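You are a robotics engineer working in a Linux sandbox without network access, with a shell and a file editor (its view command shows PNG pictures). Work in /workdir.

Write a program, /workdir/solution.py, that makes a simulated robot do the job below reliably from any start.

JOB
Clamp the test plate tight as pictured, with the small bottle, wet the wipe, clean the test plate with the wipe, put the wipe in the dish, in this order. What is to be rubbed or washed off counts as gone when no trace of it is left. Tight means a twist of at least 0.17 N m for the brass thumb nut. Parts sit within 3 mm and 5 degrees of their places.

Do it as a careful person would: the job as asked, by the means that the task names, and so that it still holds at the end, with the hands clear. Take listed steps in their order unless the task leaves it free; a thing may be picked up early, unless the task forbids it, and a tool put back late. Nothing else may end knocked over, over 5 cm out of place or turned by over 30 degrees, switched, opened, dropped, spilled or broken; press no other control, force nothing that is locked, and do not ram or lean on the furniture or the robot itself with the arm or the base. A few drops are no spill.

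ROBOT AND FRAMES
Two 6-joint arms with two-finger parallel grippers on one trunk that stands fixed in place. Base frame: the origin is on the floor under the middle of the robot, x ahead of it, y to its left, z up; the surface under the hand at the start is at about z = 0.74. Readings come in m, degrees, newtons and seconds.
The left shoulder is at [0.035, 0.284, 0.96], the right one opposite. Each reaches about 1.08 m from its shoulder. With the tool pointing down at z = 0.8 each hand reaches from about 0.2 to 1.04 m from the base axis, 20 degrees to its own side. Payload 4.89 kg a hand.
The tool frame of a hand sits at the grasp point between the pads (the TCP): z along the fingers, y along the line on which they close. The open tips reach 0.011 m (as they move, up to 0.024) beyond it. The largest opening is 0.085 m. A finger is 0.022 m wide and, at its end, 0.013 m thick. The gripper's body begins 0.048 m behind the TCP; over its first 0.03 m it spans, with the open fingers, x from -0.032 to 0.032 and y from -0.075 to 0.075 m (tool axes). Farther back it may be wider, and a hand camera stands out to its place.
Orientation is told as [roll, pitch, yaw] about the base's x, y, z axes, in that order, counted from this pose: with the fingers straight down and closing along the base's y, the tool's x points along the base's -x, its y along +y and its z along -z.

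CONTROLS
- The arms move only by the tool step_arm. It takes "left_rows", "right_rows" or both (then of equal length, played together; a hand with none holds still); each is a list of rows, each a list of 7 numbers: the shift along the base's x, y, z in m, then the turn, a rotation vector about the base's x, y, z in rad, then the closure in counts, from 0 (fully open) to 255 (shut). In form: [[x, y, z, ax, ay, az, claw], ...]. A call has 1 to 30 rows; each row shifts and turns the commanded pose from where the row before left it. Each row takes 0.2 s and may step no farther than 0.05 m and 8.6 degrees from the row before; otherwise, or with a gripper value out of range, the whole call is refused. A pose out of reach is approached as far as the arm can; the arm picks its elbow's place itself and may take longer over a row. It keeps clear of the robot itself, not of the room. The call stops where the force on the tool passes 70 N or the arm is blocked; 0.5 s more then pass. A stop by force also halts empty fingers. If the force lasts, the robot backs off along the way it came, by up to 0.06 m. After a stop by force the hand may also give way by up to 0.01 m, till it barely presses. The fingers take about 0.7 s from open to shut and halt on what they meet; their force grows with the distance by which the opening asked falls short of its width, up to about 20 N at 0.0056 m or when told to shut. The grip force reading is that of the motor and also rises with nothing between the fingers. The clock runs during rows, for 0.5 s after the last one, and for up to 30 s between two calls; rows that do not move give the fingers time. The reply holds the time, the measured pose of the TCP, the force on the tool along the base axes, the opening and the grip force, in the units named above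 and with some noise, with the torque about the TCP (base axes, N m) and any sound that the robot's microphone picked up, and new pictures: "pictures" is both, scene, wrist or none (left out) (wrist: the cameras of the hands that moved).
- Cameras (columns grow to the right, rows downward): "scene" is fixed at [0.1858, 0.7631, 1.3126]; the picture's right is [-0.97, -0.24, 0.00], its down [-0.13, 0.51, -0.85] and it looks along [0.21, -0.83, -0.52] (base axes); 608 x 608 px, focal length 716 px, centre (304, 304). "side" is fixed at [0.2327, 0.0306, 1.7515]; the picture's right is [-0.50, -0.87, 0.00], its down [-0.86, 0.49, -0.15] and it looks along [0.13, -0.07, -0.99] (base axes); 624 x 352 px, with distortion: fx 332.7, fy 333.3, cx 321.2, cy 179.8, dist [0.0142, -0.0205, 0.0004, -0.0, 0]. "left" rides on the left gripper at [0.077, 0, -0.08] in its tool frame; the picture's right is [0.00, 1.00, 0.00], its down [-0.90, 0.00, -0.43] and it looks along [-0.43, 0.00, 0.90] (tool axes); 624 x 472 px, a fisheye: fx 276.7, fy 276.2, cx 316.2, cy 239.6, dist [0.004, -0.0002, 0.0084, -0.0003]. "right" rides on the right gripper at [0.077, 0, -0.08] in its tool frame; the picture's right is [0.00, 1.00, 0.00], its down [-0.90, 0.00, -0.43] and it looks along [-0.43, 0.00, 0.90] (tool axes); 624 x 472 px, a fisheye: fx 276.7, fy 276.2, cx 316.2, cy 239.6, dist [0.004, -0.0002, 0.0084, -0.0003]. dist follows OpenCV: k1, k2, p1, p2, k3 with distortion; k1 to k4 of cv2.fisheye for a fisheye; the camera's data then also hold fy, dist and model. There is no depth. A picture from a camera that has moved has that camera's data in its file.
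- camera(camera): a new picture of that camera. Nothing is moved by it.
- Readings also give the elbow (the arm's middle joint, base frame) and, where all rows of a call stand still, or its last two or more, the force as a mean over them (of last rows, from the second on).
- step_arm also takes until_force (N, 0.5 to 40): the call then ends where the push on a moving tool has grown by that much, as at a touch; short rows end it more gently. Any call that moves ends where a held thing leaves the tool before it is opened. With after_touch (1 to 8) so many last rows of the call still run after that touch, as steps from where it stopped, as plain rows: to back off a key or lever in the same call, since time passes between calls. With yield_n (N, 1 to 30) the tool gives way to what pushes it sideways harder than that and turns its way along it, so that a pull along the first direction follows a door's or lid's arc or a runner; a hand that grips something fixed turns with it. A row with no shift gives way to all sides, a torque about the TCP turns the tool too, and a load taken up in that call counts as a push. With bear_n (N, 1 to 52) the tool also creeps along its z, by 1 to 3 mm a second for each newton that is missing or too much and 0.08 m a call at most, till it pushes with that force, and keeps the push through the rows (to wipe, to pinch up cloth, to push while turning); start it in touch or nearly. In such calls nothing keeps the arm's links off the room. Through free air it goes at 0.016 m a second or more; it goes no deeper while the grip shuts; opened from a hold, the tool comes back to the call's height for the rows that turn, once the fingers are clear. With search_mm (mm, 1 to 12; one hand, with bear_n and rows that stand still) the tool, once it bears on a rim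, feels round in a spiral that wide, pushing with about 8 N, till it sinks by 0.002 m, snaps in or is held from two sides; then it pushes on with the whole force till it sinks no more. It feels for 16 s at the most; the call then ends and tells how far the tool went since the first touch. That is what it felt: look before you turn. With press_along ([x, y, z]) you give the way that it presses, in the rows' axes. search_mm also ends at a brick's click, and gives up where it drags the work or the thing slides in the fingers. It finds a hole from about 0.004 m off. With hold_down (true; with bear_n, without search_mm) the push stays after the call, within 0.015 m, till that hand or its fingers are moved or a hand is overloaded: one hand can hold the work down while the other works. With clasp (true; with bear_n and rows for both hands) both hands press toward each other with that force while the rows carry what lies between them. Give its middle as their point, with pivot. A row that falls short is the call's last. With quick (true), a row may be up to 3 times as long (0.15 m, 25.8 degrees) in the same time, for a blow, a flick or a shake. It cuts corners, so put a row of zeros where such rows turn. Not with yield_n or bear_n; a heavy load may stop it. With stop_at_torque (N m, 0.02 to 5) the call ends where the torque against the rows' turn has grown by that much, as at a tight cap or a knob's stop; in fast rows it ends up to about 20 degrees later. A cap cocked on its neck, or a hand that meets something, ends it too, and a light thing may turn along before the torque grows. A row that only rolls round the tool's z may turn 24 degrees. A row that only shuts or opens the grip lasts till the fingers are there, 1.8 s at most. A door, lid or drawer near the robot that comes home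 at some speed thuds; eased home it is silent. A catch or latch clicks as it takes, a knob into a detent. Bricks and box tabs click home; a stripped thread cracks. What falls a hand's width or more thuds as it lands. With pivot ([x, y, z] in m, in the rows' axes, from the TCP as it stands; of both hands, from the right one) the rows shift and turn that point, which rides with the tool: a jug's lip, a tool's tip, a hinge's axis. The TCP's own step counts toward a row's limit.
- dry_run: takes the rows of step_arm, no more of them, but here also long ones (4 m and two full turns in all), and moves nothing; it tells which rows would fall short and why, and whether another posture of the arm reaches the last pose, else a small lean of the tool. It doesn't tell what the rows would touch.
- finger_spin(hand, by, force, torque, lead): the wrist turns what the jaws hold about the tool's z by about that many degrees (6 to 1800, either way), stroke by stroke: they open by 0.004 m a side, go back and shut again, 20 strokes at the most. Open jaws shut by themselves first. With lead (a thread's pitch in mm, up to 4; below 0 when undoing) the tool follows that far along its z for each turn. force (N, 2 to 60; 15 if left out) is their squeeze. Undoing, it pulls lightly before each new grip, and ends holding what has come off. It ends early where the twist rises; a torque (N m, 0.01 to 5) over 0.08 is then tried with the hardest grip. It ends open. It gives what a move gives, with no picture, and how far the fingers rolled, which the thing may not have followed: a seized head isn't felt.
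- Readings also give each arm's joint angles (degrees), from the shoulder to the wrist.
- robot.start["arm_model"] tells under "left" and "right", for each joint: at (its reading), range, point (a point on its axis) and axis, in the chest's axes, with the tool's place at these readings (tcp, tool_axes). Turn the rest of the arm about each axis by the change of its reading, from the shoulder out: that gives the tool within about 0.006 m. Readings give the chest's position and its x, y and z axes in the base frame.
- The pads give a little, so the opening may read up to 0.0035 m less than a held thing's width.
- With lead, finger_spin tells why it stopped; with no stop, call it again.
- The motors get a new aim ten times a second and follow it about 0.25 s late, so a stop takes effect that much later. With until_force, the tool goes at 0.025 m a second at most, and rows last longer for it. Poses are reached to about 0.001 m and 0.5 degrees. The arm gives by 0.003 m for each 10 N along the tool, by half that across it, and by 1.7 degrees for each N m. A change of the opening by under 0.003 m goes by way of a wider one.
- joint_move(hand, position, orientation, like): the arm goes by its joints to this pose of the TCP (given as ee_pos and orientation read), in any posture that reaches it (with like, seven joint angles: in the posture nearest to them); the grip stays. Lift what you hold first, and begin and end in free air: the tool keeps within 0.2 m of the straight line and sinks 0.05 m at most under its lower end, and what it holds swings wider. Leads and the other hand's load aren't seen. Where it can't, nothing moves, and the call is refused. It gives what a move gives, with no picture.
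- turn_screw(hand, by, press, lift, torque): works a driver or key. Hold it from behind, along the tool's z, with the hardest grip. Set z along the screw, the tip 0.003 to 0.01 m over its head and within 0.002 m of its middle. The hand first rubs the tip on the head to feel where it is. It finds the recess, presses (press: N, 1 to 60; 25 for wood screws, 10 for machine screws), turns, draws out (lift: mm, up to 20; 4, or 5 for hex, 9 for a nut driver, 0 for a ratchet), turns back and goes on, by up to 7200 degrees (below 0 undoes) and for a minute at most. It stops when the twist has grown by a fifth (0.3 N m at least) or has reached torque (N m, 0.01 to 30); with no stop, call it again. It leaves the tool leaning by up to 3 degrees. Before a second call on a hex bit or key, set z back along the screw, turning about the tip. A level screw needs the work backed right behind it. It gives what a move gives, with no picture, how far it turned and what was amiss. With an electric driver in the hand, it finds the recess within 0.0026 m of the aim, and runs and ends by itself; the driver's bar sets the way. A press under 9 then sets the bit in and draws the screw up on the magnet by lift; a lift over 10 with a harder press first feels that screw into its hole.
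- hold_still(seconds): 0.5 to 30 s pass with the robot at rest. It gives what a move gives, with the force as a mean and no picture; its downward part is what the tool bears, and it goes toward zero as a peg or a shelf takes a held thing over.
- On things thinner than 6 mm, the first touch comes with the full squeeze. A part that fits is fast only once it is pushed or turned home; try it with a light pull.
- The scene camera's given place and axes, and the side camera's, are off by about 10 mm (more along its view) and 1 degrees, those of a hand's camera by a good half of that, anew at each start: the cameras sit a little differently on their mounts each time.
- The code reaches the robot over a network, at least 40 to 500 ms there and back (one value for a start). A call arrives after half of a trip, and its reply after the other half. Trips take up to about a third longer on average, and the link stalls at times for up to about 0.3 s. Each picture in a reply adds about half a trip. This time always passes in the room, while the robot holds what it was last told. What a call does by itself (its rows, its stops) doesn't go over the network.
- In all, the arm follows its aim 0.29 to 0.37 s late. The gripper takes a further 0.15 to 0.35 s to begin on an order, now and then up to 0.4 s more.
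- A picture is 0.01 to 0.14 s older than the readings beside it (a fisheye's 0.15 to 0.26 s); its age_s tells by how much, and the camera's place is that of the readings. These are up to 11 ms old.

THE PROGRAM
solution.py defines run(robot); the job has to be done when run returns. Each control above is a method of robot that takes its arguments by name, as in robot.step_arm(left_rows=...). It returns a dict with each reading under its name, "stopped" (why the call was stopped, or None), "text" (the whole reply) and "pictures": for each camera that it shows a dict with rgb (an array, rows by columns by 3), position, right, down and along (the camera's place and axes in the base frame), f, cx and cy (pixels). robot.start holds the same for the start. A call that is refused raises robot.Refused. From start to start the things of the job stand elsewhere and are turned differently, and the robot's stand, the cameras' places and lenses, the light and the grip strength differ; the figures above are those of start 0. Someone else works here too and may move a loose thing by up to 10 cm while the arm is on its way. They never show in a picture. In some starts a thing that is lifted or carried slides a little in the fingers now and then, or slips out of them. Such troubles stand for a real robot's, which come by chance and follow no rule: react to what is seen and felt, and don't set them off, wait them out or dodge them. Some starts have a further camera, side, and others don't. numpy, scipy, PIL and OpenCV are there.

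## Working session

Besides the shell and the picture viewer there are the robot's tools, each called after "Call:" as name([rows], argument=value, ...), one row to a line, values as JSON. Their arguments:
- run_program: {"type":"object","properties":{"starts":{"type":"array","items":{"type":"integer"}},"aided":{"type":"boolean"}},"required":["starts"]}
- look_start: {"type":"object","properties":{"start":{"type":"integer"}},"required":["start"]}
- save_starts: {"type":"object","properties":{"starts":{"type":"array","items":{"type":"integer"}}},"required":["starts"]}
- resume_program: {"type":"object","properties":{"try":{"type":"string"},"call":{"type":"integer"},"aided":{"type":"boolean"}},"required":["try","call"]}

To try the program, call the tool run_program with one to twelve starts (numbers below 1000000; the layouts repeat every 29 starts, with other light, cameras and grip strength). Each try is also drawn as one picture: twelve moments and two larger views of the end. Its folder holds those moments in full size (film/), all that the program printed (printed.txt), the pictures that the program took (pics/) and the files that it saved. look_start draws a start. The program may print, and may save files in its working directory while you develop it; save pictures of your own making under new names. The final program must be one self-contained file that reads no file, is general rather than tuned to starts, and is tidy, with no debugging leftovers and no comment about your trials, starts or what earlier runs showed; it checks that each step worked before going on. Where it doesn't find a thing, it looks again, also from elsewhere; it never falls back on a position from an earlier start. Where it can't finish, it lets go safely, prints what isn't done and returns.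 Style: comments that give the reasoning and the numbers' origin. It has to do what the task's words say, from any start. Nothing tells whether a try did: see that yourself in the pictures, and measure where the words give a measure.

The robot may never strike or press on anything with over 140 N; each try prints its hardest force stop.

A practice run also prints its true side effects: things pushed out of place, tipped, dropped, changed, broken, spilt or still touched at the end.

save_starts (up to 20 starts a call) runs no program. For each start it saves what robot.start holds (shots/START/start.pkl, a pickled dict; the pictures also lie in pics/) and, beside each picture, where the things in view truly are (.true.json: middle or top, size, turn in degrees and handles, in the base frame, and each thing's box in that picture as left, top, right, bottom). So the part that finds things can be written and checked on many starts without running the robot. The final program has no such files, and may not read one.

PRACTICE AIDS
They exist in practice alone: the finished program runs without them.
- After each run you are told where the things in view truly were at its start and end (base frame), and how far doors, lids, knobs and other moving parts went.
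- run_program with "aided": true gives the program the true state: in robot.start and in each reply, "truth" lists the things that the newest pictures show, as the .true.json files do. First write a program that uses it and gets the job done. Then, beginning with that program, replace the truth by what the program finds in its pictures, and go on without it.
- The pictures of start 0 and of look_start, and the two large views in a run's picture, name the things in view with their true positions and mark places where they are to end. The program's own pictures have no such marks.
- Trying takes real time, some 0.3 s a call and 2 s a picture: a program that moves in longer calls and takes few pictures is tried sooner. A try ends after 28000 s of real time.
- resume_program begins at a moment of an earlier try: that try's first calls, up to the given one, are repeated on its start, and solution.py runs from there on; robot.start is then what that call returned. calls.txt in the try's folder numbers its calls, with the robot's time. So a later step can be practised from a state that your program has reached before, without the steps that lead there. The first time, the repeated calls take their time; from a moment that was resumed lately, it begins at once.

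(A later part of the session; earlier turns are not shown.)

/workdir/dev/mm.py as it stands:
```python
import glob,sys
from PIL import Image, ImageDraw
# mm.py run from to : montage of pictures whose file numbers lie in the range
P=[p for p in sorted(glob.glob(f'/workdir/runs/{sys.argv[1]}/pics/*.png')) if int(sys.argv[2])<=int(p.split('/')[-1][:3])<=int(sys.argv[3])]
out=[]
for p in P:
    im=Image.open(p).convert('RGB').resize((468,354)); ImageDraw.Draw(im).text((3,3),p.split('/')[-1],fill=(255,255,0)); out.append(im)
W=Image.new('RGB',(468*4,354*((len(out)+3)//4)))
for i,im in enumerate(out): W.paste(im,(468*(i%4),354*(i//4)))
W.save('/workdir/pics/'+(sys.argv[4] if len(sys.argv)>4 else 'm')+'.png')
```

View /workdir/runs/066_start521/film.png

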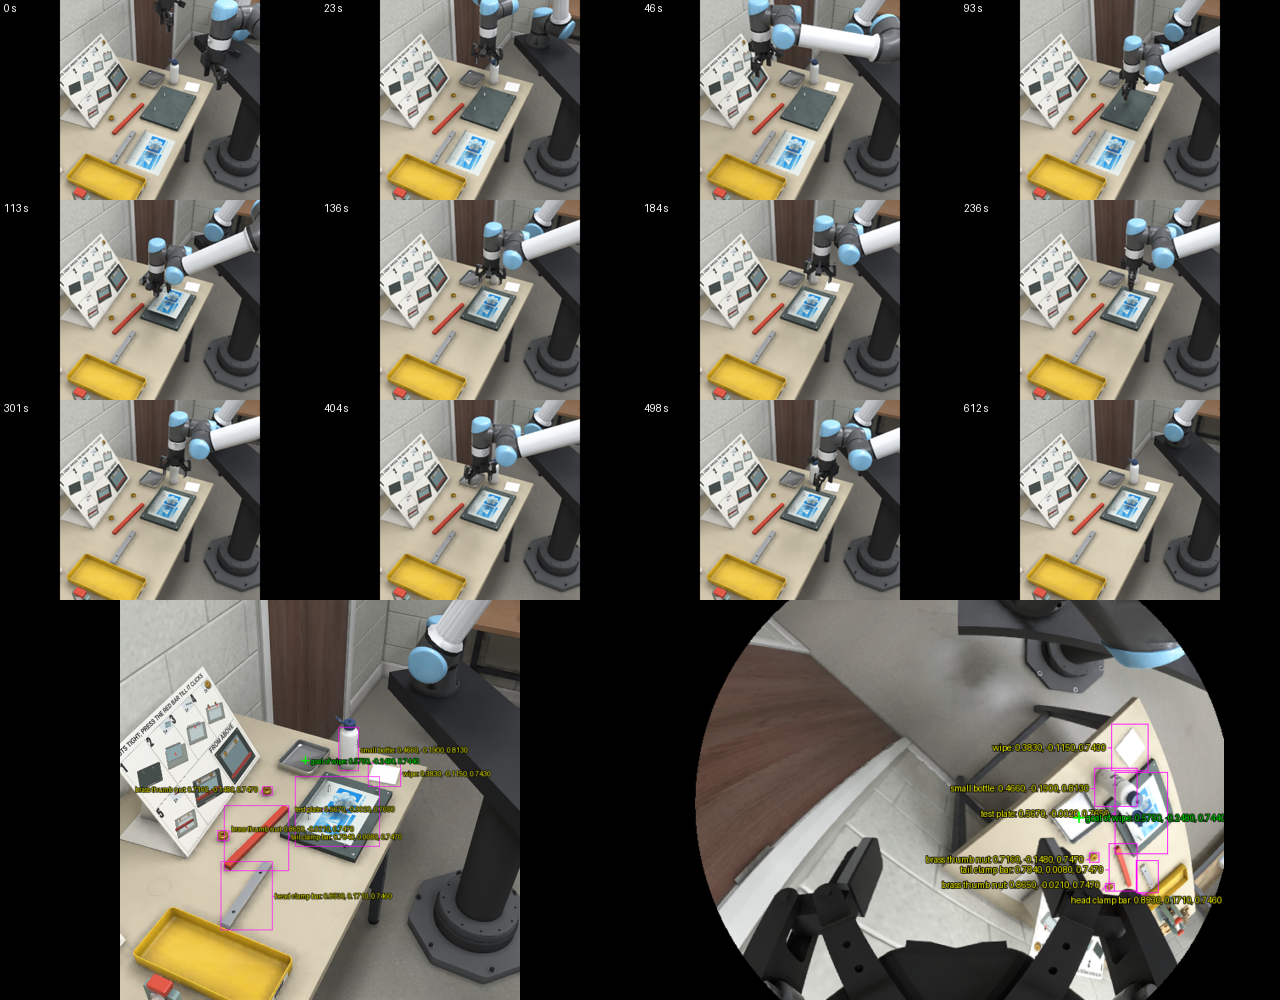

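```bash
cd /workdir; sed -n 146,422p solution.py; cat runs/066_start521/pics/074_left.json; python3 dev/mm.py 066_start521 56 99 m
```

```text
# ---------------------------------------------------------------- pictures

class View:
    """A picture of a hand's fisheye camera."""

    def __init__(self, picture, hand, hand_frame, opening):
        self.rgb = picture["rgb"].astype(np.float32)
        self.hand, self.hand_frame, self.opening = hand, hand_frame, opening
        u, _, vt = np.linalg.svd(np.array([picture["right"], picture["down"], picture["along"]]).T)
        self.given = np.eye(4)
        self.given[:3, :3], self.given[:3, 3] = u @ vt, picture["position"]
        self.focal = np.array([picture["f"], picture["fy"]])
        self.centre = np.array([picture["cx"], picture["cy"]])
        self.dist = picture["dist"]
        self.table_colour = None

    @property
    def camera(self):
        F = self.given @ self.hand.mount
        F[:2, 3] -= self.hand.bias
        return F

    def project(self, points, camera=None):
        p = local(self.camera if camera is None else camera, points)
        r = np.hypot(p[..., 0], p[..., 1]) + 1e-12
        t = np.arctan2(r, p[..., 2])
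        t = t * np.polyval([*self.dist[::-1], 1], t * t)
        return p[..., :2] * (t / r)[..., None] * self.focal + self.centre

    def free_pixels(self, margin=0.003):
        """Mask of the pixels that are inside the lens circle and not hidden by the fingers."""
        rows, cols = self.rgb.shape[:2]
        mask = np.zeros((rows, cols), np.uint8)
        cv2.circle(mask, (cols // 2, rows // 2), int(0.48 * cols), 1, -1)
        mask[:4] = mask[-4:] = 0
        balls = gripper_balls(self.opening)
        balls = balls[balls[:, 2] < 0.09]
        centres = place(self.hand_frame, balls[:, :3])
        distance = np.linalg.norm(centres - self.camera[:3, 3], axis=1)
        for (u, v), r in zip(self.project(centres), (balls[:, 3] + margin) / distance * self.focal[0]):
            cv2.circle(mask, (int(u), int(v)), int(r + 1), 0, -1)
        return mask

    def sample(self, pixels, image=None):
        """Colours (or the values of another image) at an array of pixels."""
        grid = pixels.astype(np.float32).reshape(-1, pixels.shape[-2], 2)
        out = cv2.remap(self.rgb if image is None else image, grid, None, cv2.INTER_LINEAR)
        return out.reshape(pixels.shape[:-1] + out.shape[2:])

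    def colours(self, points):
        """Colours at world points, divided by the table's, and which of the points are seen."""
        pixels = self.project(points)
        return self.sample(pixels) / self.table_colour, self.sample(pixels, self.free_pixels()) > 0

    def balance(self, base):
        """Take the table's colour from the ground round the base, most of which is bare."""
        x, y = np.meshgrid(np.arange(-0.11, 0.26, 0.008), np.arange(-0.29, 0.42, 0.008))
        ground = np.stack([x, y, 0 * x], -1)[(abs(x) > 0.11) | (abs(y) > 0.145)]
        pixels = self.project(place(base, ground))
        rgb = self.sample(pixels)[self.sample(pixels, self.free_pixels()) > 0] + 1
        tint = rgb / rgb.mean(1, keepdims=True)
        if self.hand.tint is None:
            self.hand.tint = np.median(tint, 0)
        bare = np.abs(tint - self.hand.tint).max(1) < 0.04
        if bare.sum() > 40:
            self.hand.brightness = np.median(rgb[bare].mean(1))
        self.table_colour = (self.hand.tint * self.hand.brightness).astype(np.float32)
        # Overexposed cloth and metal have lost their hue.  It is given back, as it is seen in the shade.
        blue, hue = self.rgb[..., 2:], self.hand.tint / self.hand.tint[2] * (0.84, 0.88, 1)
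        self.rgb -= ramp(blue, 245, 254) * np.maximum(self.rgb - blue * hue, 0)


# ---------------------------------------------------------------- fitting edges

# Weights on the table-balanced (r, g, b) that are higher inside a thing than round it.
DARK, RED, BLUE, YELLOW = (-1 / 3, -1 / 3, -1 / 3), (1, -1, 0), (-1, 0, 1), (0.5, 0.5, -1)
ANY = (0, 0, 0)  # for an edge whose background may be lighter or darker


def edge_points(xy, normal, z, colour, wall=0.0, fillet=0.0):
    """Rows of: point on a top edge, level outward normal, colour weights, wall, fillet.

    Where the camera sees the wall under an edge, the outline is the wall's foot.  A wall of
    nan means that the edge is used only where it is the outline itself.
    """
    return np.array([[*p, z, *n, 0, *colour, wall, fillet] for p, n in zip(xy, normal)])


def rectangle(x0, x1, y0, y1, z, colour, spacing=0.004, **more):
    """Edge points round a rectangle; its corners, which may be rounded, are left out."""
    xy, normal = [], []
    for a, b, n in (((x0, y0), (x1, y0), (0, -1)), ((x0, y1), (x1, y1), (0, 1)),
                    ((x0, y0), (x0, y1), (-1, 0)), ((x1, y0), (x1, y1), (1, 0))):
        length = np.hypot(b[0] - a[0], b[1] - a[1])
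        count, corner = max(10, int(length / spacing)), min(0.2, 0.008 / length)
        xy += [np.add(a, t * np.subtract(b, a)) for t in np.linspace(corner, 1 - corner, count)]
        normal += [n] * count
    return edge_points(xy, normal, z, colour, **more)


def circle(x, y, radius, z, colour, count=32, **more):
    turn = np.linspace(0, 2 * np.pi, count, endpoint=False)
    normal = np.stack([np.cos(turn), np.sin(turn)], 1)
    return edge_points(normal * radius + (x, y), normal, z, colour, **more)


def outline(edges, F, view, blockers):
    """The edge points that this view should show, moved onto the outline (in the frame F)."""
    eye = local(F, view.camera[:3, 3])
    point, normal, wall, fillet = edges[:, :3].copy(), edges[:, 3:6], edges[:, 9], edges[:, 10]
    facing = ((eye - point) * normal).sum(1)
    point[:, 2] -= np.where(facing > 0, np.nan_to_num(wall), 0)
    # On a rounded edge the outline lies where the ray grazes the rounding.
    graze = np.cross(point - eye, np.cross([0, 0, 1], normal))
    graze *= np.sign((graze * normal).sum(1, keepdims=True)) / np.linalg.norm(graze, axis=1, keepdims=True)
    point += fillet[:, None] * (graze - normal - [0, 0, 1])
    world = place(F, point)
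    seen = view.sample(view.project(world), view.free_pixels()) > 0
    seen &= ~(np.isnan(wall) & (facing > -0.01)) & ~hidden(world, view.camera[:3, 3], blockers)
    return point[seen], normal[seen], edges[seen, 6:9]


def hidden(points, eye, blockers):
    """Which points lie behind one of the blocks."""
    out = np.zeros(len(points), bool)
    rays = points - eye
    length = (rays ** 2).sum(1)
    for F, half, radius in blockers:
        start, size = local(F, eye), np.add(half, radius + 0.001)
        near = start @ start - (rays @ (F[:3, 3] - eye)) ** 2 / length < size @ size
        ray = rays[near] @ F[:3, :3] + 1e-12
        a, b = (-size - start) / ray, (size - start) / ray
        out[near] |= np.minimum(a, b).max(1) < np.minimum(np.maximum(a, b).min(1), 1)
    return out


def find_edges(view, F, point, normal, colour, reach):
    """Look across each edge point, up to reach to both sides, for the strongest colour step.

    Gives the pixels found, the pixel normals and which steps are clear enough to count.
    """
    pixel = view.project(place(F, point))
    along = view.project(place(F, point + 0.001 * np.cross([0, 0, 1], normal))) - pixel
    out = view.project(place(F, point + 0.001 * normal)) - pixel
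    along /= np.linalg.norm(along, axis=1, keepdims=True)
    across = along[:, ::-1] * [1, -1]
    per_mm = (across * out).sum(1)
    across *= np.sign(per_mm)[:, None]
    window = np.clip(abs(per_mm) * reach * 1000, 1.5, 30)
    s = np.arange(-int(window.max()) - 5, int(window.max()) + 5.1, 0.5)
    line = pixel[:, None] + across[:, None] * s[:, None]
    rgb = sum(view.sample(line + side * along[:, None]) for side in (-1, 0, 1)) / 3 / view.table_colour
    change, s = rgb[:, :-4] - rgb[:, 4:], s[2:-2]
    step = np.where(colour.any(1, keepdims=True), (change * colour[:, None]).sum(2), abs(change).mean(2))
    best = np.where(abs(s) <= window[:, None], step, -9).argmax(1)
    near = best[:, None] + np.arange(-4, 5)
    values = np.take_along_axis(step, near, 1)
    peak = values[:, 4]
    weight = np.clip(values - 0.5 * peak[:, None], 0, None) + 1e-9
    shift = (weight * s[near]).sum(1) / weight.sum(1)
    clear = (peak > 0.05) & (peak >= values[:, 2:7].max(1))
    return pixel + across * shift[:, None], across, clear


def fit(edges, F, views, spread, reach=0.006, blockers=()):
    """Move the frame F till the edges lie on those in the views.

    spread tells how far F may be off along and about its own axes (m, rad; zero holds it).
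    Six more entries let the mount of the views' camera be fitted too.  Gives the new frame and
    the share of the visible edges that were found in place: of those that face x or of those
    that face y, whichever is less, as a bar shifted along itself still matches with its sides.
    """
    spread = np.r_[spread, np.zeros(12 - len(spread))]
    free, x = np.flatnonzero(spread), np.zeros(12)

    def misses(x, found):
        at, mount = F @ twist(x[:6]), twist(x[6:])
        return np.concatenate([((view.project(place(at, point), view.camera @ mount) - pixel) * across).sum(1)
                               for view, point, pixel, across in found])

    shown = [(view, *outline(edges, F, view, blockers)) for view in views]
    shown = [item for item in shown if len(item[1])]
    mount_before = views[0].hand.mount
    for window in np.geomspace(reach, 0.0007, 5):
        views[0].hand.mount = mount_before @ twist(x[6:])
        steps = [find_edges(view, F @ twist(x[:6]), *rest, window) for view, *rest in shown]
        views[0].hand.mount = mount_before
        found = [(view, point[clear], pixel[clear], across[clear])
                 for (view, point, _, _), (pixel, across, clear) in zip(shown, steps)]
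        if sum(len(item[1]) for item in found) < 12:
            return F, 0.0
        for _ in range(4):
            # Gauss-Newton with Cauchy weights, so that stray edges count for little.
            miss = misses(x, found)
            J = np.stack([(misses(x + 1e-5 * np.eye(12)[i], found) - miss) / 1e-5 for i in free], 1)
            weight = 1 / (1 + (miss / max(0.4, 1.5 * np.median(abs(miss)))) ** 2)
            prior = 1 / spread[free] ** 2
            x[free] -= np.linalg.solve((J.T * weight) @ J + np.diag(prior), J.T @ (weight * miss) + prior * x[free])
    views[0].hand.mount = mount_before @ twist(x[6:])
    good = np.concatenate([clear for _, _, clear in steps])
    good[good] = abs(misses(x, found)) < 1.5
    facing = np.concatenate([normal[:, :2] for _, _, normal, _ in shown]) ** 2
    return F @ twist(x[:6]), (good @ facing / (facing.sum(0) + 1)).min()


def best_fit(fits):
    return max(fits, key=lambda found: found[1])


# ---------------------------------------------------------------- the things of the job

class Thing:
    """A thing with its frame at the middle of its underside and x along its length.

    size is its box, tone tells from table-balanced colours how much a spot looks like it,
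    edges are fitted to pictures, and blocks (middle, half sizes, rounding) stand for it when
    the hand has to keep clear.  period is the turn after which it looks the same (0: round).
    level is the height of what shows its tone, and from_above are other edges for steep views.
    fallen names the other postures in which it may land if it is dropped, each a thing of its own.
    """

    def __init__(self, name, size, tone, edges, period, blocks=None, level=None, from_above=None, fallen=()):
        self.name, self.size, self.tone, self.edges, self.period = name, np.array(size), tone, edges, period
        self.outlines = [edges] if from_above is None else [edges, from_above]
        self.shape = blocks or [((0, 0, size[2] / 2), self.size / 2, 0.0)]
        self.level = size[2] * 0.7 if level is None else level
        self.balls = np.array([(*np.add(middle, p), radius) for middle, half, radius in self.shape for p in
                               itertools.product(*(np.linspace(-h, h, int(np.ceil(h / 0.01)) + 1) for h in half))])
        self.frame, self.hint, self.posture = None, None, "upright"
        self.models = {"upright": copy.copy(self), **dict(fallen)}

    def assume(self, posture, F):
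        """The thing lies at this frame in this posture."""
        vars(self).update(vars(self.models[posture]), models=self.models, posture=posture, frame=F)

    def lose(self, near):
        """The thing's place is no longer known; it is likely to be near this frame."""
        self.assume("upright", None)
        self.hint = frame(*near[:2, 3], TABLE, yaw_of(near))

    def blocks(self, F=None):
        F = self.frame if F is None else F
        return [] if F is None else [(F @ frame(*middle), half, radius) for middle, half, radius in self.shape]

    def template(self, u, v):
        """The tone expected at these spots: 1 on the thing, 0 in a rim round it, else nan."""
        if self.period:
            outside = np.maximum(abs(u) - self.size[0] / 2, abs(v) - self.size[1] / 2)
        else:
            outside = np.hypot(u, v) - self.size[0] / 2
        return np.where(outside < 0.012, 1 - ramp(outside, -0.001, 0.003), np.nan)

    def settle(self, F, views, blockers, reach=0.007):
        """Fit the thing where it rests, level and at the height of F; gives its frame and the fit's quality."""
        spread = [0.01, 0.01, 0, 0, 0, 0.1 * bool(self.period)]
        return best_fit(fit(edges, F, views, spread, reach, blockers) for edges in self.outlines)


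class Bottle(Thing):
    """It is found by its blue cap; x points the way that the open lid hangs."""

    def settle(self, F, views, blockers, reach=0.007):
        F, quality = super().settle(F, views, blockers, reach)
        # The lid is a blue disc of the same size, but only the cap has the white shoulder all round it.
        shoulder = top_view(grey_tone, views, place(F, circle(0, 0, 0.02, 0.123, ANY)[None, :, :3]), [])
        return self.turn_to_lid(F, views), quality * np.nan_to_num(shoulder, nan=0.8).mean() ** 2

    @staticmethod
    def turn_to_lid(F, views):
        """Turn the frame so that x points where the lid, a disc leaning 50 degrees, is seen."""
        disc = place(frame(0.031, 0, 0.162, pitch=-50), circle(0, 0, 0.012, 0, ANY, 16)[:, :3])
        turns = np.arange(0, 360, 4)
        tone = top_view(navy_tone, views, np.array([place(F @ frame(yaw=turn), disc) for turn in turns]), [])
        score = ndimage.gaussian_filter1d(np.nan_to_num(tone, nan=0.3).mean(1), 3, mode="wrap")
        return F @ frame(yaw=turns[score.argmax()])

{"position": [0.5944, 0.0363, 0.9669], "right": [0.866, -0.5002, -0.0017], "down": [-0.4503, -0.781, 0.4329], "along": [-0.2179, -0.3741, -0.9014], "f": 276.7, "cx": 316.2, "cy": 239.6, "fy": 276.2, "dist": [0.004, -0.0002, 0.0084, -0.0003], "model": "fisheye", "age_s": 0.202}
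```

View /workdir/pics/m.png

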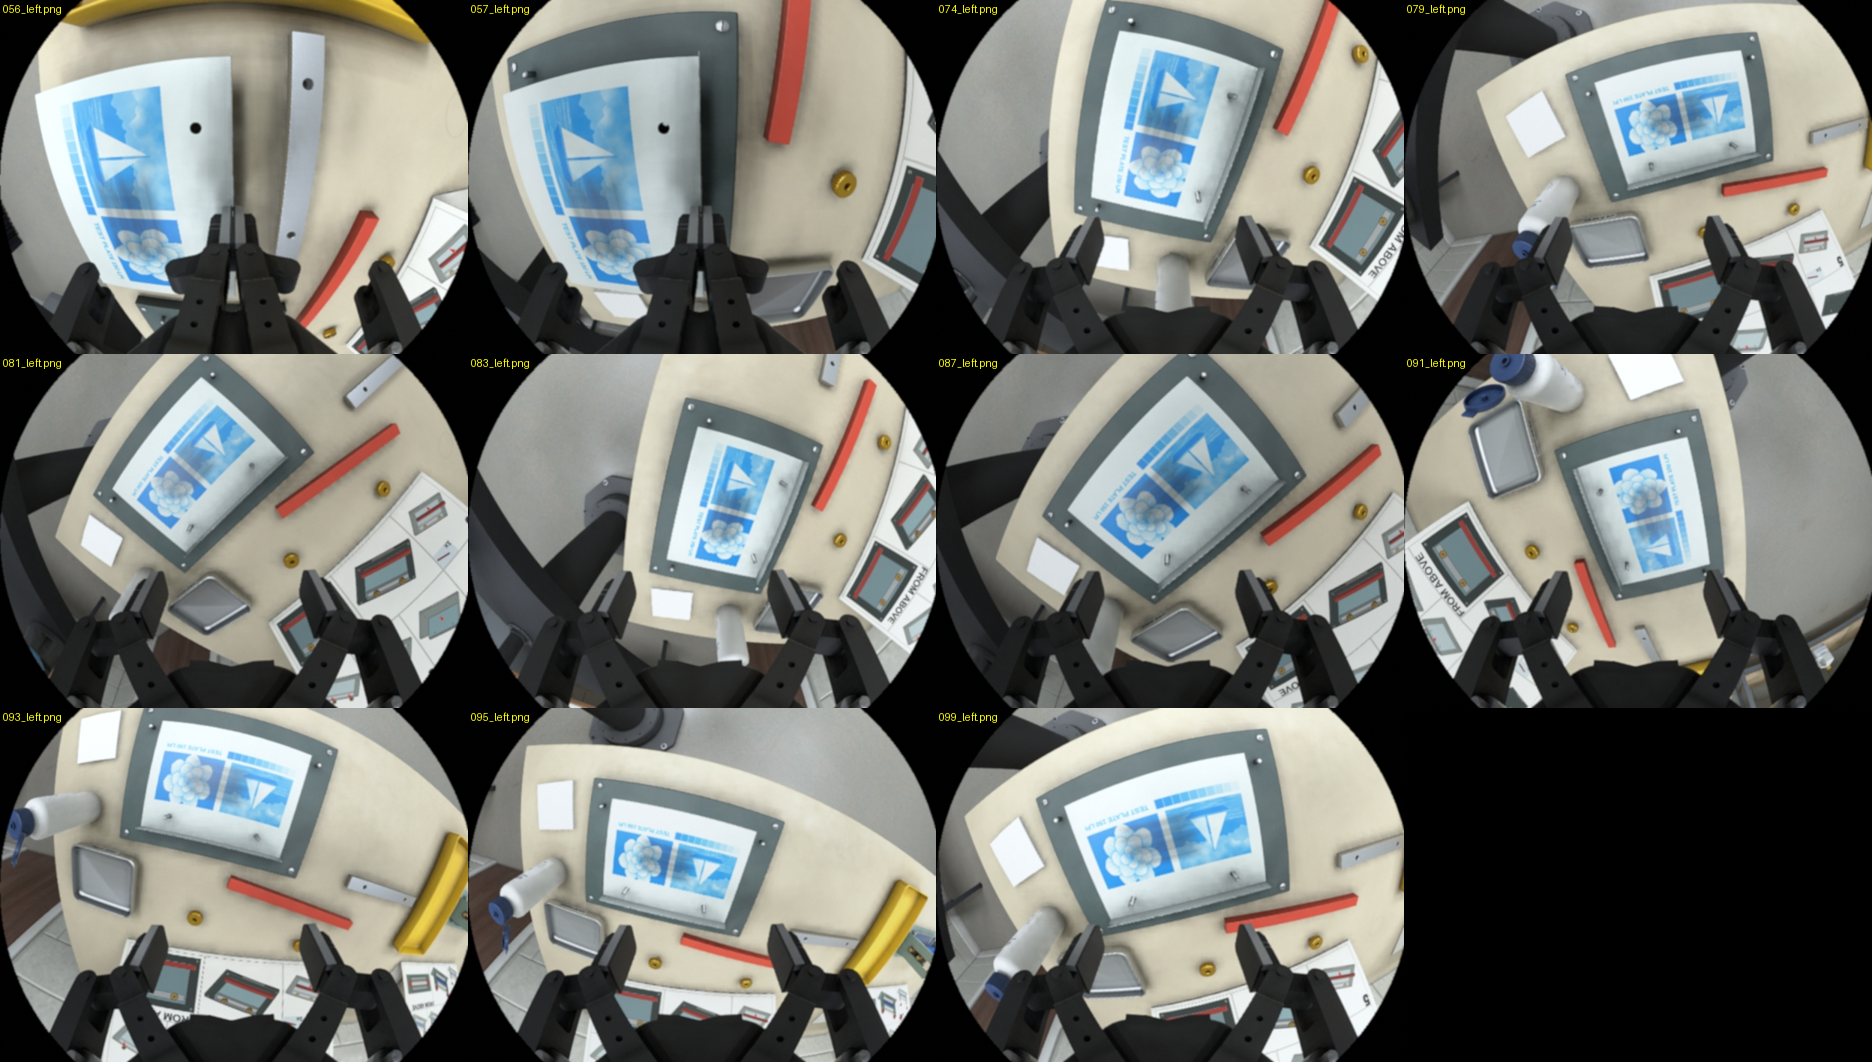

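```bash
cd /workdir; sed -n 422,640p solution.py; sed -n 862,920p solution.py; cat dev/vv.py; ls dev src; cat dev/build.sh
```

```text
class Plate(Thing):
    """The plate looks pale, with two blue pictures and a step wedge that tell its turn."""

    def template(self, u, v):
        tone = 0.35 * super().template(u, v)
        tone[(abs(abs(u) - 0.045) < 0.041) & (abs(v - 0.001) < 0.0335)] = 1
        tone[(abs(u + 0.02) < 0.024) & (abs(v + 0.0415) < 0.005)] = 1
        tone[np.hypot(u - 0.046, v - 0.003) < 0.031] = 0.55
        tone[(v > -0.018) & (abs(u + 0.046) < 0.5 * (0.022 - v))] = 0.4
        return tone


def chroma(rgb, weights):
    """A colour difference with the brightness divided out, so that shadows don't count."""
    return rgb @ np.array(weights, np.float32) / (rgb.mean(-1) + 0.02)


# The limits lie between the table (0) and the things: bare metal and white cloth read about
# 0.25 on BLUE, the print and the cap 0.5 to 1, the red bar 1.2 on RED, brass 1 on YELLOW.
def grey_tone(rgb):
    return ramp(chroma(rgb, BLUE), 0.04, 0.16)


def silver_tone(rgb):
    # Green falls short of the mean of red and blue by 0.045 on the silver bar and by 0.018 on the plate.
    return grey_tone(rgb) * ramp(chroma(rgb, (0.5, -1, 0.5)), 0.018, 0.036) * (1 - ramp(chroma(rgb, BLUE), 0.33, 0.5))


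def print_tone(rgb):
    return ramp(chroma(rgb, BLUE), 0.0, 0.75)


def red_tone(rgb):
    return ramp(chroma(rgb, RED), 0.35, 0.8)


def brass_tone(rgb):
    return ramp(chroma(rgb, YELLOW), 0.12, 0.45) * (1 - red_tone(rgb))


def navy_tone(rgb):
    return ramp(chroma(rgb, BLUE), 0.36, 0.54) * (1 - ramp(rgb[..., 1], 0.75, 0.9))


def dark_tone(rgb):
    return 1 - ramp(rgb.mean(-1), 0.6, 0.85)


BASE_TOP, SHEET = 0.016, 0.0006
PLATE_TOP = BASE_TOP + SHEET
NUT_SEAT = PLATE_TOP + 0.013
STUD_X, STUD_Y, STUD_TOP = 0.054, 0.060, 0.037
PIN_X, PIN_Y, PIN_TOP = -0.063, 0.11, 0.0275
CAP = (-1, 0, 0.7)  # blue, and darker than the white shoulder
HOLE = (0.5, 0, -1)  # a hole is darker or, with the table behind it, less blue than the metal


def make_base():
    """A dark slab with two threaded studs at its back and two catch pins at its front."""
    studs = [((STUD_X, y, STUD_TOP / 2), (0, 0, STUD_TOP / 2 - 0.003), 0.003) for y in (-STUD_Y, STUD_Y)]
    pins = [((PIN_X, y, PIN_TOP / 2), (0, 0, PIN_TOP / 2 - 0.003), 0.003) for y in (-PIN_Y, PIN_Y)]
    # The foot lies in its own shadow, so only the rounded top edges are used.
    edges = rectangle(-0.1003, 0.1003, -0.1353, 0.1353, BASE_TOP, DARK, wall=np.nan, fillet=0.0025)
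    return Thing("base", (0.2, 0.27, BASE_TOP), dark_tone, edges, 180,
                 [((0, 0, BASE_TOP / 2), (0.1, 0.135, BASE_TOP / 2), 0)] + studs + pins, BASE_TOP)


def make_plate():
    """A printed sheet whose lip stands along the +y edge, next to the holes."""
    edges = np.concatenate([rectangle(x0, x1, -0.0327, 0.0343, SHEET, BLUE, 0.003)
                            for x0, x1 in ((-0.086, -0.004), (0.004, 0.086))])
    edges = edges[(abs(edges[:, 0] - 0.046) > 0.021) | (edges[:, 4] < 0.5)]  # the flower reaches the rim
    wedge = rectangle(-0.06, 0.0035, -0.0466, -0.0367, SHEET, BLUE, 0.003)
    rim = rectangle(-0.1, 0.1, -0.075, 0.075, SHEET, BLUE, 0.008)
    edges = np.concatenate([edges, wedge[wedge[:, 4] < -0.5], rim[rim[:, 4] < 0.5]]
                           + [circle(x, STUD_X, 0.0036, SHEET, HOLE, 16) for x in (-STUD_Y, STUD_Y)])
    return Plate("plate", (0.2, 0.15, 0.018), print_tone, edges, 360,
                 [((0, 0, 0), (0.1, 0.075, SHEET / 2), 0), ((0, 0.075, 0.009), (0.1, SHEET / 2, 0.009), 0)], SHEET)


def make_head_bar():
    """The silver bar.  Its walls mirror the table, so the top edges count from every side; it has no wrong way up."""
    edges = np.concatenate([rectangle(-0.095, 0.095, -0.011, 0.011, 0.013, ANY)]
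                           + [circle(x, 0, 0.0034, 0.013, DARK, 20) for x in (-STUD_Y, STUD_Y)])
    on_side = Thing("silver bar", (0.19, 0.013, 0.022), silver_tone,
                    rectangle(-0.095, 0.095, -0.0065, 0.0065, 0.022, ANY), 180)
    return Thing("silver bar", (0.19, 0.022, 0.013), grey_tone, edges, 180, fallen={"on its side": on_side})


def make_tail_bar():
    """The red bar, with two sockets in its underside."""
    def bar(width, height, *sockets, fallen=()):
        edges = rectangle(-0.1198, 0.1198, 0.0002 - width / 2, width / 2 - 0.0002, height, RED, wall=height)
        edges = np.concatenate([edges] + [circle(x, 0, 0.003, height, DARK, 32) for x in sockets])
        return Thing("red bar", (0.24, width, height), red_tone, edges, 180, fallen=fallen)

    return bar(0.018, 0.015, fallen={"on its side": bar(0.015, 0.018), "on its back": bar(0.018, 0.015, -PIN_Y, PIN_Y)})


def make_nut():
    """A knurled disc, 24.4 mm wide and 10.2 mm thick, on a collar 14 mm wide and 4 mm high."""
    def flat(top, fallen=()):
        edges = np.r_[circle(0, 0, 0.0122, top, YELLOW, 40, wall=0.0102), circle(0, 0, 0.0038, 0.0142, DARK, 16)]
        ball = [((0, 0, 0.0075), (0, 0, 0), 0.0125)]
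        return Thing("nut", (0.025, 0.025, 0.015), brass_tone, edges, 0, ball, fallen=fallen)

    # On its rim, the frame lies under the disc's middle and x points to the collar.
    rim = [edge_points([(x, 0.0122 * side)], [(0, side)], 0.0244, YELLOW, fillet=0.0122)
           for x in np.linspace(-0.004, 0.004, 8) for side in (-1, 1)]
    for x, radius, turns in ((-0.0051, 0.0122, range(-60, 61, 10)), (0.0051, 0.0122, (-60, -50, 50, 60)),
                             (0.0091, 0.007, range(-45, 46, 10))):
        rim += [edge_points([(x, y)], [(np.sign(x), 0)], 0.0122 + z, YELLOW, wall=2 * z)
                for y, z in radius * np.c_[np.sin(np.radians(turns)), np.cos(np.radians(turns))]]
    on_rim = Thing("nut", (0.014, 0.025, 0.025), brass_tone, np.concatenate(rim), 360,
                   [((0, 0, 0.0122), (0, 0, 0), 0.0125)])
    return flat(0.0142, {"on its rim": on_rim, "on its head": flat(0.0102), "aslant": flat(0.0142)})


def make_bottle():
    blocks = [((0, 0, 0.06), (0, 0, 0.05), 0.025), ((0, 0, 0.137), (0, 0, 0), 0.02),
              ((0.031, 0, 0.162), (0, 0, 0), 0.019)]
    # From aside the foot of the cap's wall stands out; from above, its top.
    foot, top = (circle(0, 0, 0.016, 0.147, CAP, 40, wall=wall) for wall in (0.017, 0))
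    return Bottle("bottle", (0.034, 0.034, 0.175), navy_tone, foot, 0, blocks, 0.141, top)


def make_wipe():
    return Thing("wipe", (0.076, 0.076, 0.005), grey_tone,
                 rectangle(-0.038, 0.038, -0.038, 0.038, 0.005, BLUE, wall=0.003), 90)


def make_dish():
    walls = [((x * 0.061, y * 0.051, 0.011), (0.004 if x else 0.065, 0.004 if y else 0.055, 0.011), 0)
             for x, y in ((1, 0), (-1, 0), (0, 1), (0, -1))]
    # The rim overhangs, so that in steep views its near side is an outline too.
    far_rim, rim = (rectangle(-0.065, 0.065, -0.055, 0.055, 0.022, BLUE, wall=wall) for wall in (np.nan, 0))
    return Thing("dish", (0.13, 0.11, 0.022), grey_tone, far_rim, 180, walls, from_above=rim)


# ---------------------------------------------------------------- searching

def top_view(tone, views, points, blockers):
    """The mean tone over the views at a grid of world points; nan where none sees them."""
    total, weights = 0.0, 0.0
    for view in views:
        rgb, seen = view.colours(points)
        seen &= ~hidden(points.reshape(-1, 3), view.camera[:3, 3], blockers).reshape(seen.shape)
        # Flat views smear whatever has height, so steep ones count most; under 20 degrees not at all.
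        ray = view.camera[:3, 3] - points
        steep = ray[..., 2] / np.linalg.norm(ray, axis=-1)
        weight = np.where(seen & (steep > 0.34), steep ** 8, 0)
        total, weights = total + weight * tone(rgb), weights + weight
    return np.where(weights > 0, total / (weights + 1e-12), np.nan)


def likely_places(thing, views, area, blockers, cell, doubtful=None):
    """Slide and turn the thing's template over a top view; gives the three best (score, frame).

    area is a frame on the surface and the x and y limits of the search in it.  Where
    doubtful(x, y) is true, bare table doesn't count against the thing.
    """
    F, (x0, x1), (y0, y1) = area
    x, y = np.meshgrid(np.arange(x0, x1, cell), np.arange(y0, y1, cell), indexing="ij")
    tone = top_view(thing.tone, views, place(F, np.stack([x, y, 0 * x + thing.level], -1)), blockers)
    if doubtful:
        tone[doubtful(x, y) & (tone < 0.15)] = np.nan
    seen = np.isfinite(tone).astype(np.float32)
    tone = np.nan_to_num(tone).astype(np.float32)
    half = int(np.hypot(*thing.size[:2]) / 2 / cell) + 6
    a, b = np.mgrid[-half:half + 1, -half:half + 1] * cell

    def correlate(image, kernel):
        return cv2.filter2D(image, -1, kernel.astype(np.float32), borderType=cv2.BORDER_CONSTANT)

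    turns = np.arange(0, thing.period or 1, 4)
    scores = []
    for turn in np.radians(turns):
        t = thing.template(a * np.cos(turn) + b * np.sin(turn), b * np.cos(turn) - a * np.sin(turn))
        w = np.isfinite(t) / np.isfinite(t).sum()
        variance, t = np.nanvar(t), np.nan_to_num(t)
        error = correlate(tone ** 2, w) - 2 * correlate(tone, w * t) + correlate(seen, w * t * t)
        # 1 is a perfect match and 0 no better than a plain surface; what is hidden proves nothing.
        match = 1 - error / np.maximum(correlate(seen, w), 0.05) / variance
        scores.append(match * np.sqrt(abs(correlate(seen, t / t.sum()))))
    scores, out = np.array(scores), []
    for _ in range(3):
        k, i, j = np.unravel_index(scores.argmax(), scores.shape)
        out.append((scores[k, i, j], F @ frame(x[i, j], y[i, j], 0, turns[k])))
        alike = abs(wrap(turns - turns[k], thing.period or 360)) < 30
        scores[alike, max(i - 6, 0):i + 7, max(j - 6, 0):j + 7] = -1
    return out


def cloth_patches(rgb, ground, seen):
    """Masks of the patches of cloth colour in a top view (2 mm cells) where it differs from an earlier one.

    The colour alone won't do: metal has much the same.  The wipe covers 30 to 58 square cm.
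    """
    rgb, ground = (ndimage.gaussian_filter(image, (1, 1, 0)) for image in (rgb, ground))
    mask = seen & (abs(rgb - ground).max(-1) > 0.04) & (abs(chroma(rgb, BLUE) - 0.19) < 0.1) & (rgb.mean(-1) > 0.55)
    mask = ndimage.binary_closing(ndimage.binary_opening(mask, iterations=2), iterations=4)
    labels, count = ndimage.label(ndimage.binary_fill_holes(mask))
    return [labels == k + 1 for k in range(count) if 8 < (labels == k + 1).sum() * 0.04 < 80]


def search(thing, views, area, blockers, cell=0.003, doubtful=None):
    """How well the thing's look and edges match the views at best (0: nowhere), and its frame there."""
    best = 0.0, None
    for score, F in likely_places(thing, views, area, blockers, cell, doubtful):
        if score > 0.35:
            F, quality = thing.settle(F, views, blockers, 2.5 * cell)
            if quality > 0.3 and score * quality > best[0]:
                best = score * quality, F
    return best


# ---------------------------------------------------------------- an arm and its hand

HIGH = 0.97  # a TCP height at which the fingertips pass 30 mm over the bottle, the tallest loose thing


class Room:
    """What is known of the work place, and how a hand looks at it and moves through it.

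    One hand works at a time; the other waits at the side.
    """

    def __init__(self, robot):
        self.robot, self.hands = robot, [Hand(robot, "right"), Hand(robot, "left")]
        self.hand = self.hands[0]
        self.base, self.plate, self.nuts = make_base(), make_plate(), [make_nut(), make_nut()]
        self.head_bar, self.tail_bar = make_head_bar(), make_tail_bar()
        self.bottle, self.wipe, self.dish = make_bottle(), make_wipe(), make_dish()
        # What stands out best comes first, as each find hides its place from the later searches.
        self.things = [self.bottle, self.tail_bar, self.plate, self.dish, self.wipe, self.head_bar, *self.nuts]
        self.whim, self.dice = 0.0, np.random.default_rng(0)  # how much chance goes into choices after a trouble

    def on_base(self, *pose):
        return self.base.frame @ frame(*pose)

    # ----- obstacles

    def furniture(self, *wanted):
        """The leaflet's leaning stand (wherever along the bench it is), the wall and the scrap tray.

        The stand's foot is 0.27 m or more behind the base's middle, and behind any thing that is wanted.
        """
        foot = max([0.27] + [local(self.base.frame, place(thing.frame, thing.balls[:, :3]))[:, 0].max() + 0.02
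                             for thing in wanted if thing and thing.frame is not None])
        return [(self.on_base(foot, 0.06, 0, 0, 36) @ frame(0.02, 0, 0.165), (0.02, 0.34, 0.165), 0),
                (self.on_base(0.63, 0, 0), (0.1, 2, 2), 0), (self.on_base(0.05, 0.505, 0), (0.15, 0.07, 0.035), 0)]

    def blocks(self, *left_out):
        things = [thing for thing in [self.base, *self.things] if thing not in left_out]
        return [block for thing in things for block in thing.blocks()] + self.furniture(*left_out)

    def tall_blocks(self, *left_out):
        """What the links of an arm could meet."""
        table = (self.on_base(0, 0, -0.02), (2, 2, 0.02), 0)
        return [table] + self.furniture() + ([] if self.bottle in left_out else self.bottle.blocks())

    def blockers(self, thing, level=0.0):
        """What may hide a thing that rests at this level above the table."""
        out = self.base.blocks()[:1] if level < BASE_TOP / 2 else []
        if thing in self.nuts:
            out += self.plate.blocks()[1:]
        if self.hand.load not in (None, thing):
            out += self.hand.load.blocks(self.hand.frame @ self.hand.hold)
        for other in self.things:
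            if other is not thing and other is not self.hand.load and other.frame is not None:
                if other is not self.plate and other.frame[2, 3] + other.size[2] > TABLE + level + 0.002:
                    out += [(other.frame @ frame(z=0.011), other.size / 2, 0)] if other is self.dish else other.blocks()
        return out

    # ----- ways

import sys,pickle,numpy as np,cv2
exec(open('/workdir/solution.py').read().split('# ======== practice')[0])
class H: pass
def load(p):
    d=pickle.load(open(p,'rb')); V=[]
    for dd,m,b in d['views']:
        v=View.__new__(View); v.__dict__.update(dd); v.rgb=v.rgb.astype(np.float32); blue=v.rgb[...,2:]; v.rgb-=ramp(blue,245,254)*np.maximum(v.rgb-blue*v.table_colour/v.table_colour[2]*(0.84,0.88,1),0); v.hand=H(); v.hand.mount,v.hand.bias=m,b; V.append(v)
    d['views']=V; return d
NAMES={'red bar':'tail clamp bar','silver bar':'head clamp bar','plate':'test plate','nut':'brass thumb nut'}
def truth(d):
    t=[t for t in d['truth'] if t.get('name',t.get('thing'))==NAMES[d['name']]]
    return min(t,key=lambda t:np.hypot(*(np.array(t['centre'][:2])-d['near'][:2,3]))) if t else None
if __name__=='__main__':
    rows=[]
    for p in sys.argv[1:]:
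        d=load(p); t=truth(d); print(p,d['name'],t)
        c=np.array(t['centre']) if t else d['near'][:3,3]; row=[]
        for v in d['views']:
            u,w=v.project(c); r=130 if d['name']!='nut' else 45
            M=np.array([[210/r,0,210-u*210/r],[0,210/r,210-w*210/r]])
            row.append(cv2.warpAffine(v.rgb.astype(np.uint8),M,(420,420),flags=cv2.INTER_CUBIC))
        rows.append(np.hstack(row))
    cv2.imwrite('/workdir/pics/m.png',np.vstack(rows)[...,::-1])
dev:
build.sh
cal1.py
cam.py
closeups.py
dbg.py
e1.py
e10.py
e11.py
e12.py
e13.py
e14.py
e15.py
e16.py
e17.py
e18.py
e19.py
e2.py
e3.py
e4.py
e5.py
e6.py
e7.py
e8.py
e9.py
ed.py
endpics.py
final.py
ft.py
gaps.py
kin.py
kin.txt
kin_all.py
lay.py
lay3.py
lib0.py
m2.py
m3.py
mm.py
mont.py
mos.py
ov.py
p1.py
p_head.py
pl.py
pm.py
pp.py
rv.py
sim.py
slides.py
slips.py
t1.py
t10.py
t11.py
t12.py
t13.py
t14.py
t15.py
t16.py
t17.py
t18.py
t19.py
t2.py
t20.py
t21.py
t22.py
t23.py
t24.py
t25.py
t26.py
t27.py
t28.py
t29.py
t3.py
t30.py
t4.py
t5.py
t6.py
t7.py
t8.py
t9.py
tl.py
tr.py
u1.py
u2.py
u3.py
u4.py
u5.py
vt.py
vv.py
wrap.py
x_dose1.py
x_dose2.py
x_dose_head.py
x_drop.py
x_probe.py
x_reach.py
x_right.py
x_slip.py
x_slip2.py
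x_slip3.py
x_stair.py
x_tip.py
x_truth.py
x_wet.py

src:
a.py
b.py
c.py
d.py
e.py
f.py
g.py
h.py
#!/bin/bash
# build.sh [plain | extra-file]
cd /workdir
cat src/[a-h].py > solution.py
if [ "$1" != plain ]; then [ -n "$1" ] && cat "$1" >> solution.py; cat dev/wrap.py >> solution.py; fi
python3 -m py_compile solution.py && python3 -m pyflakes solution.py 2>/dev/null | head
```

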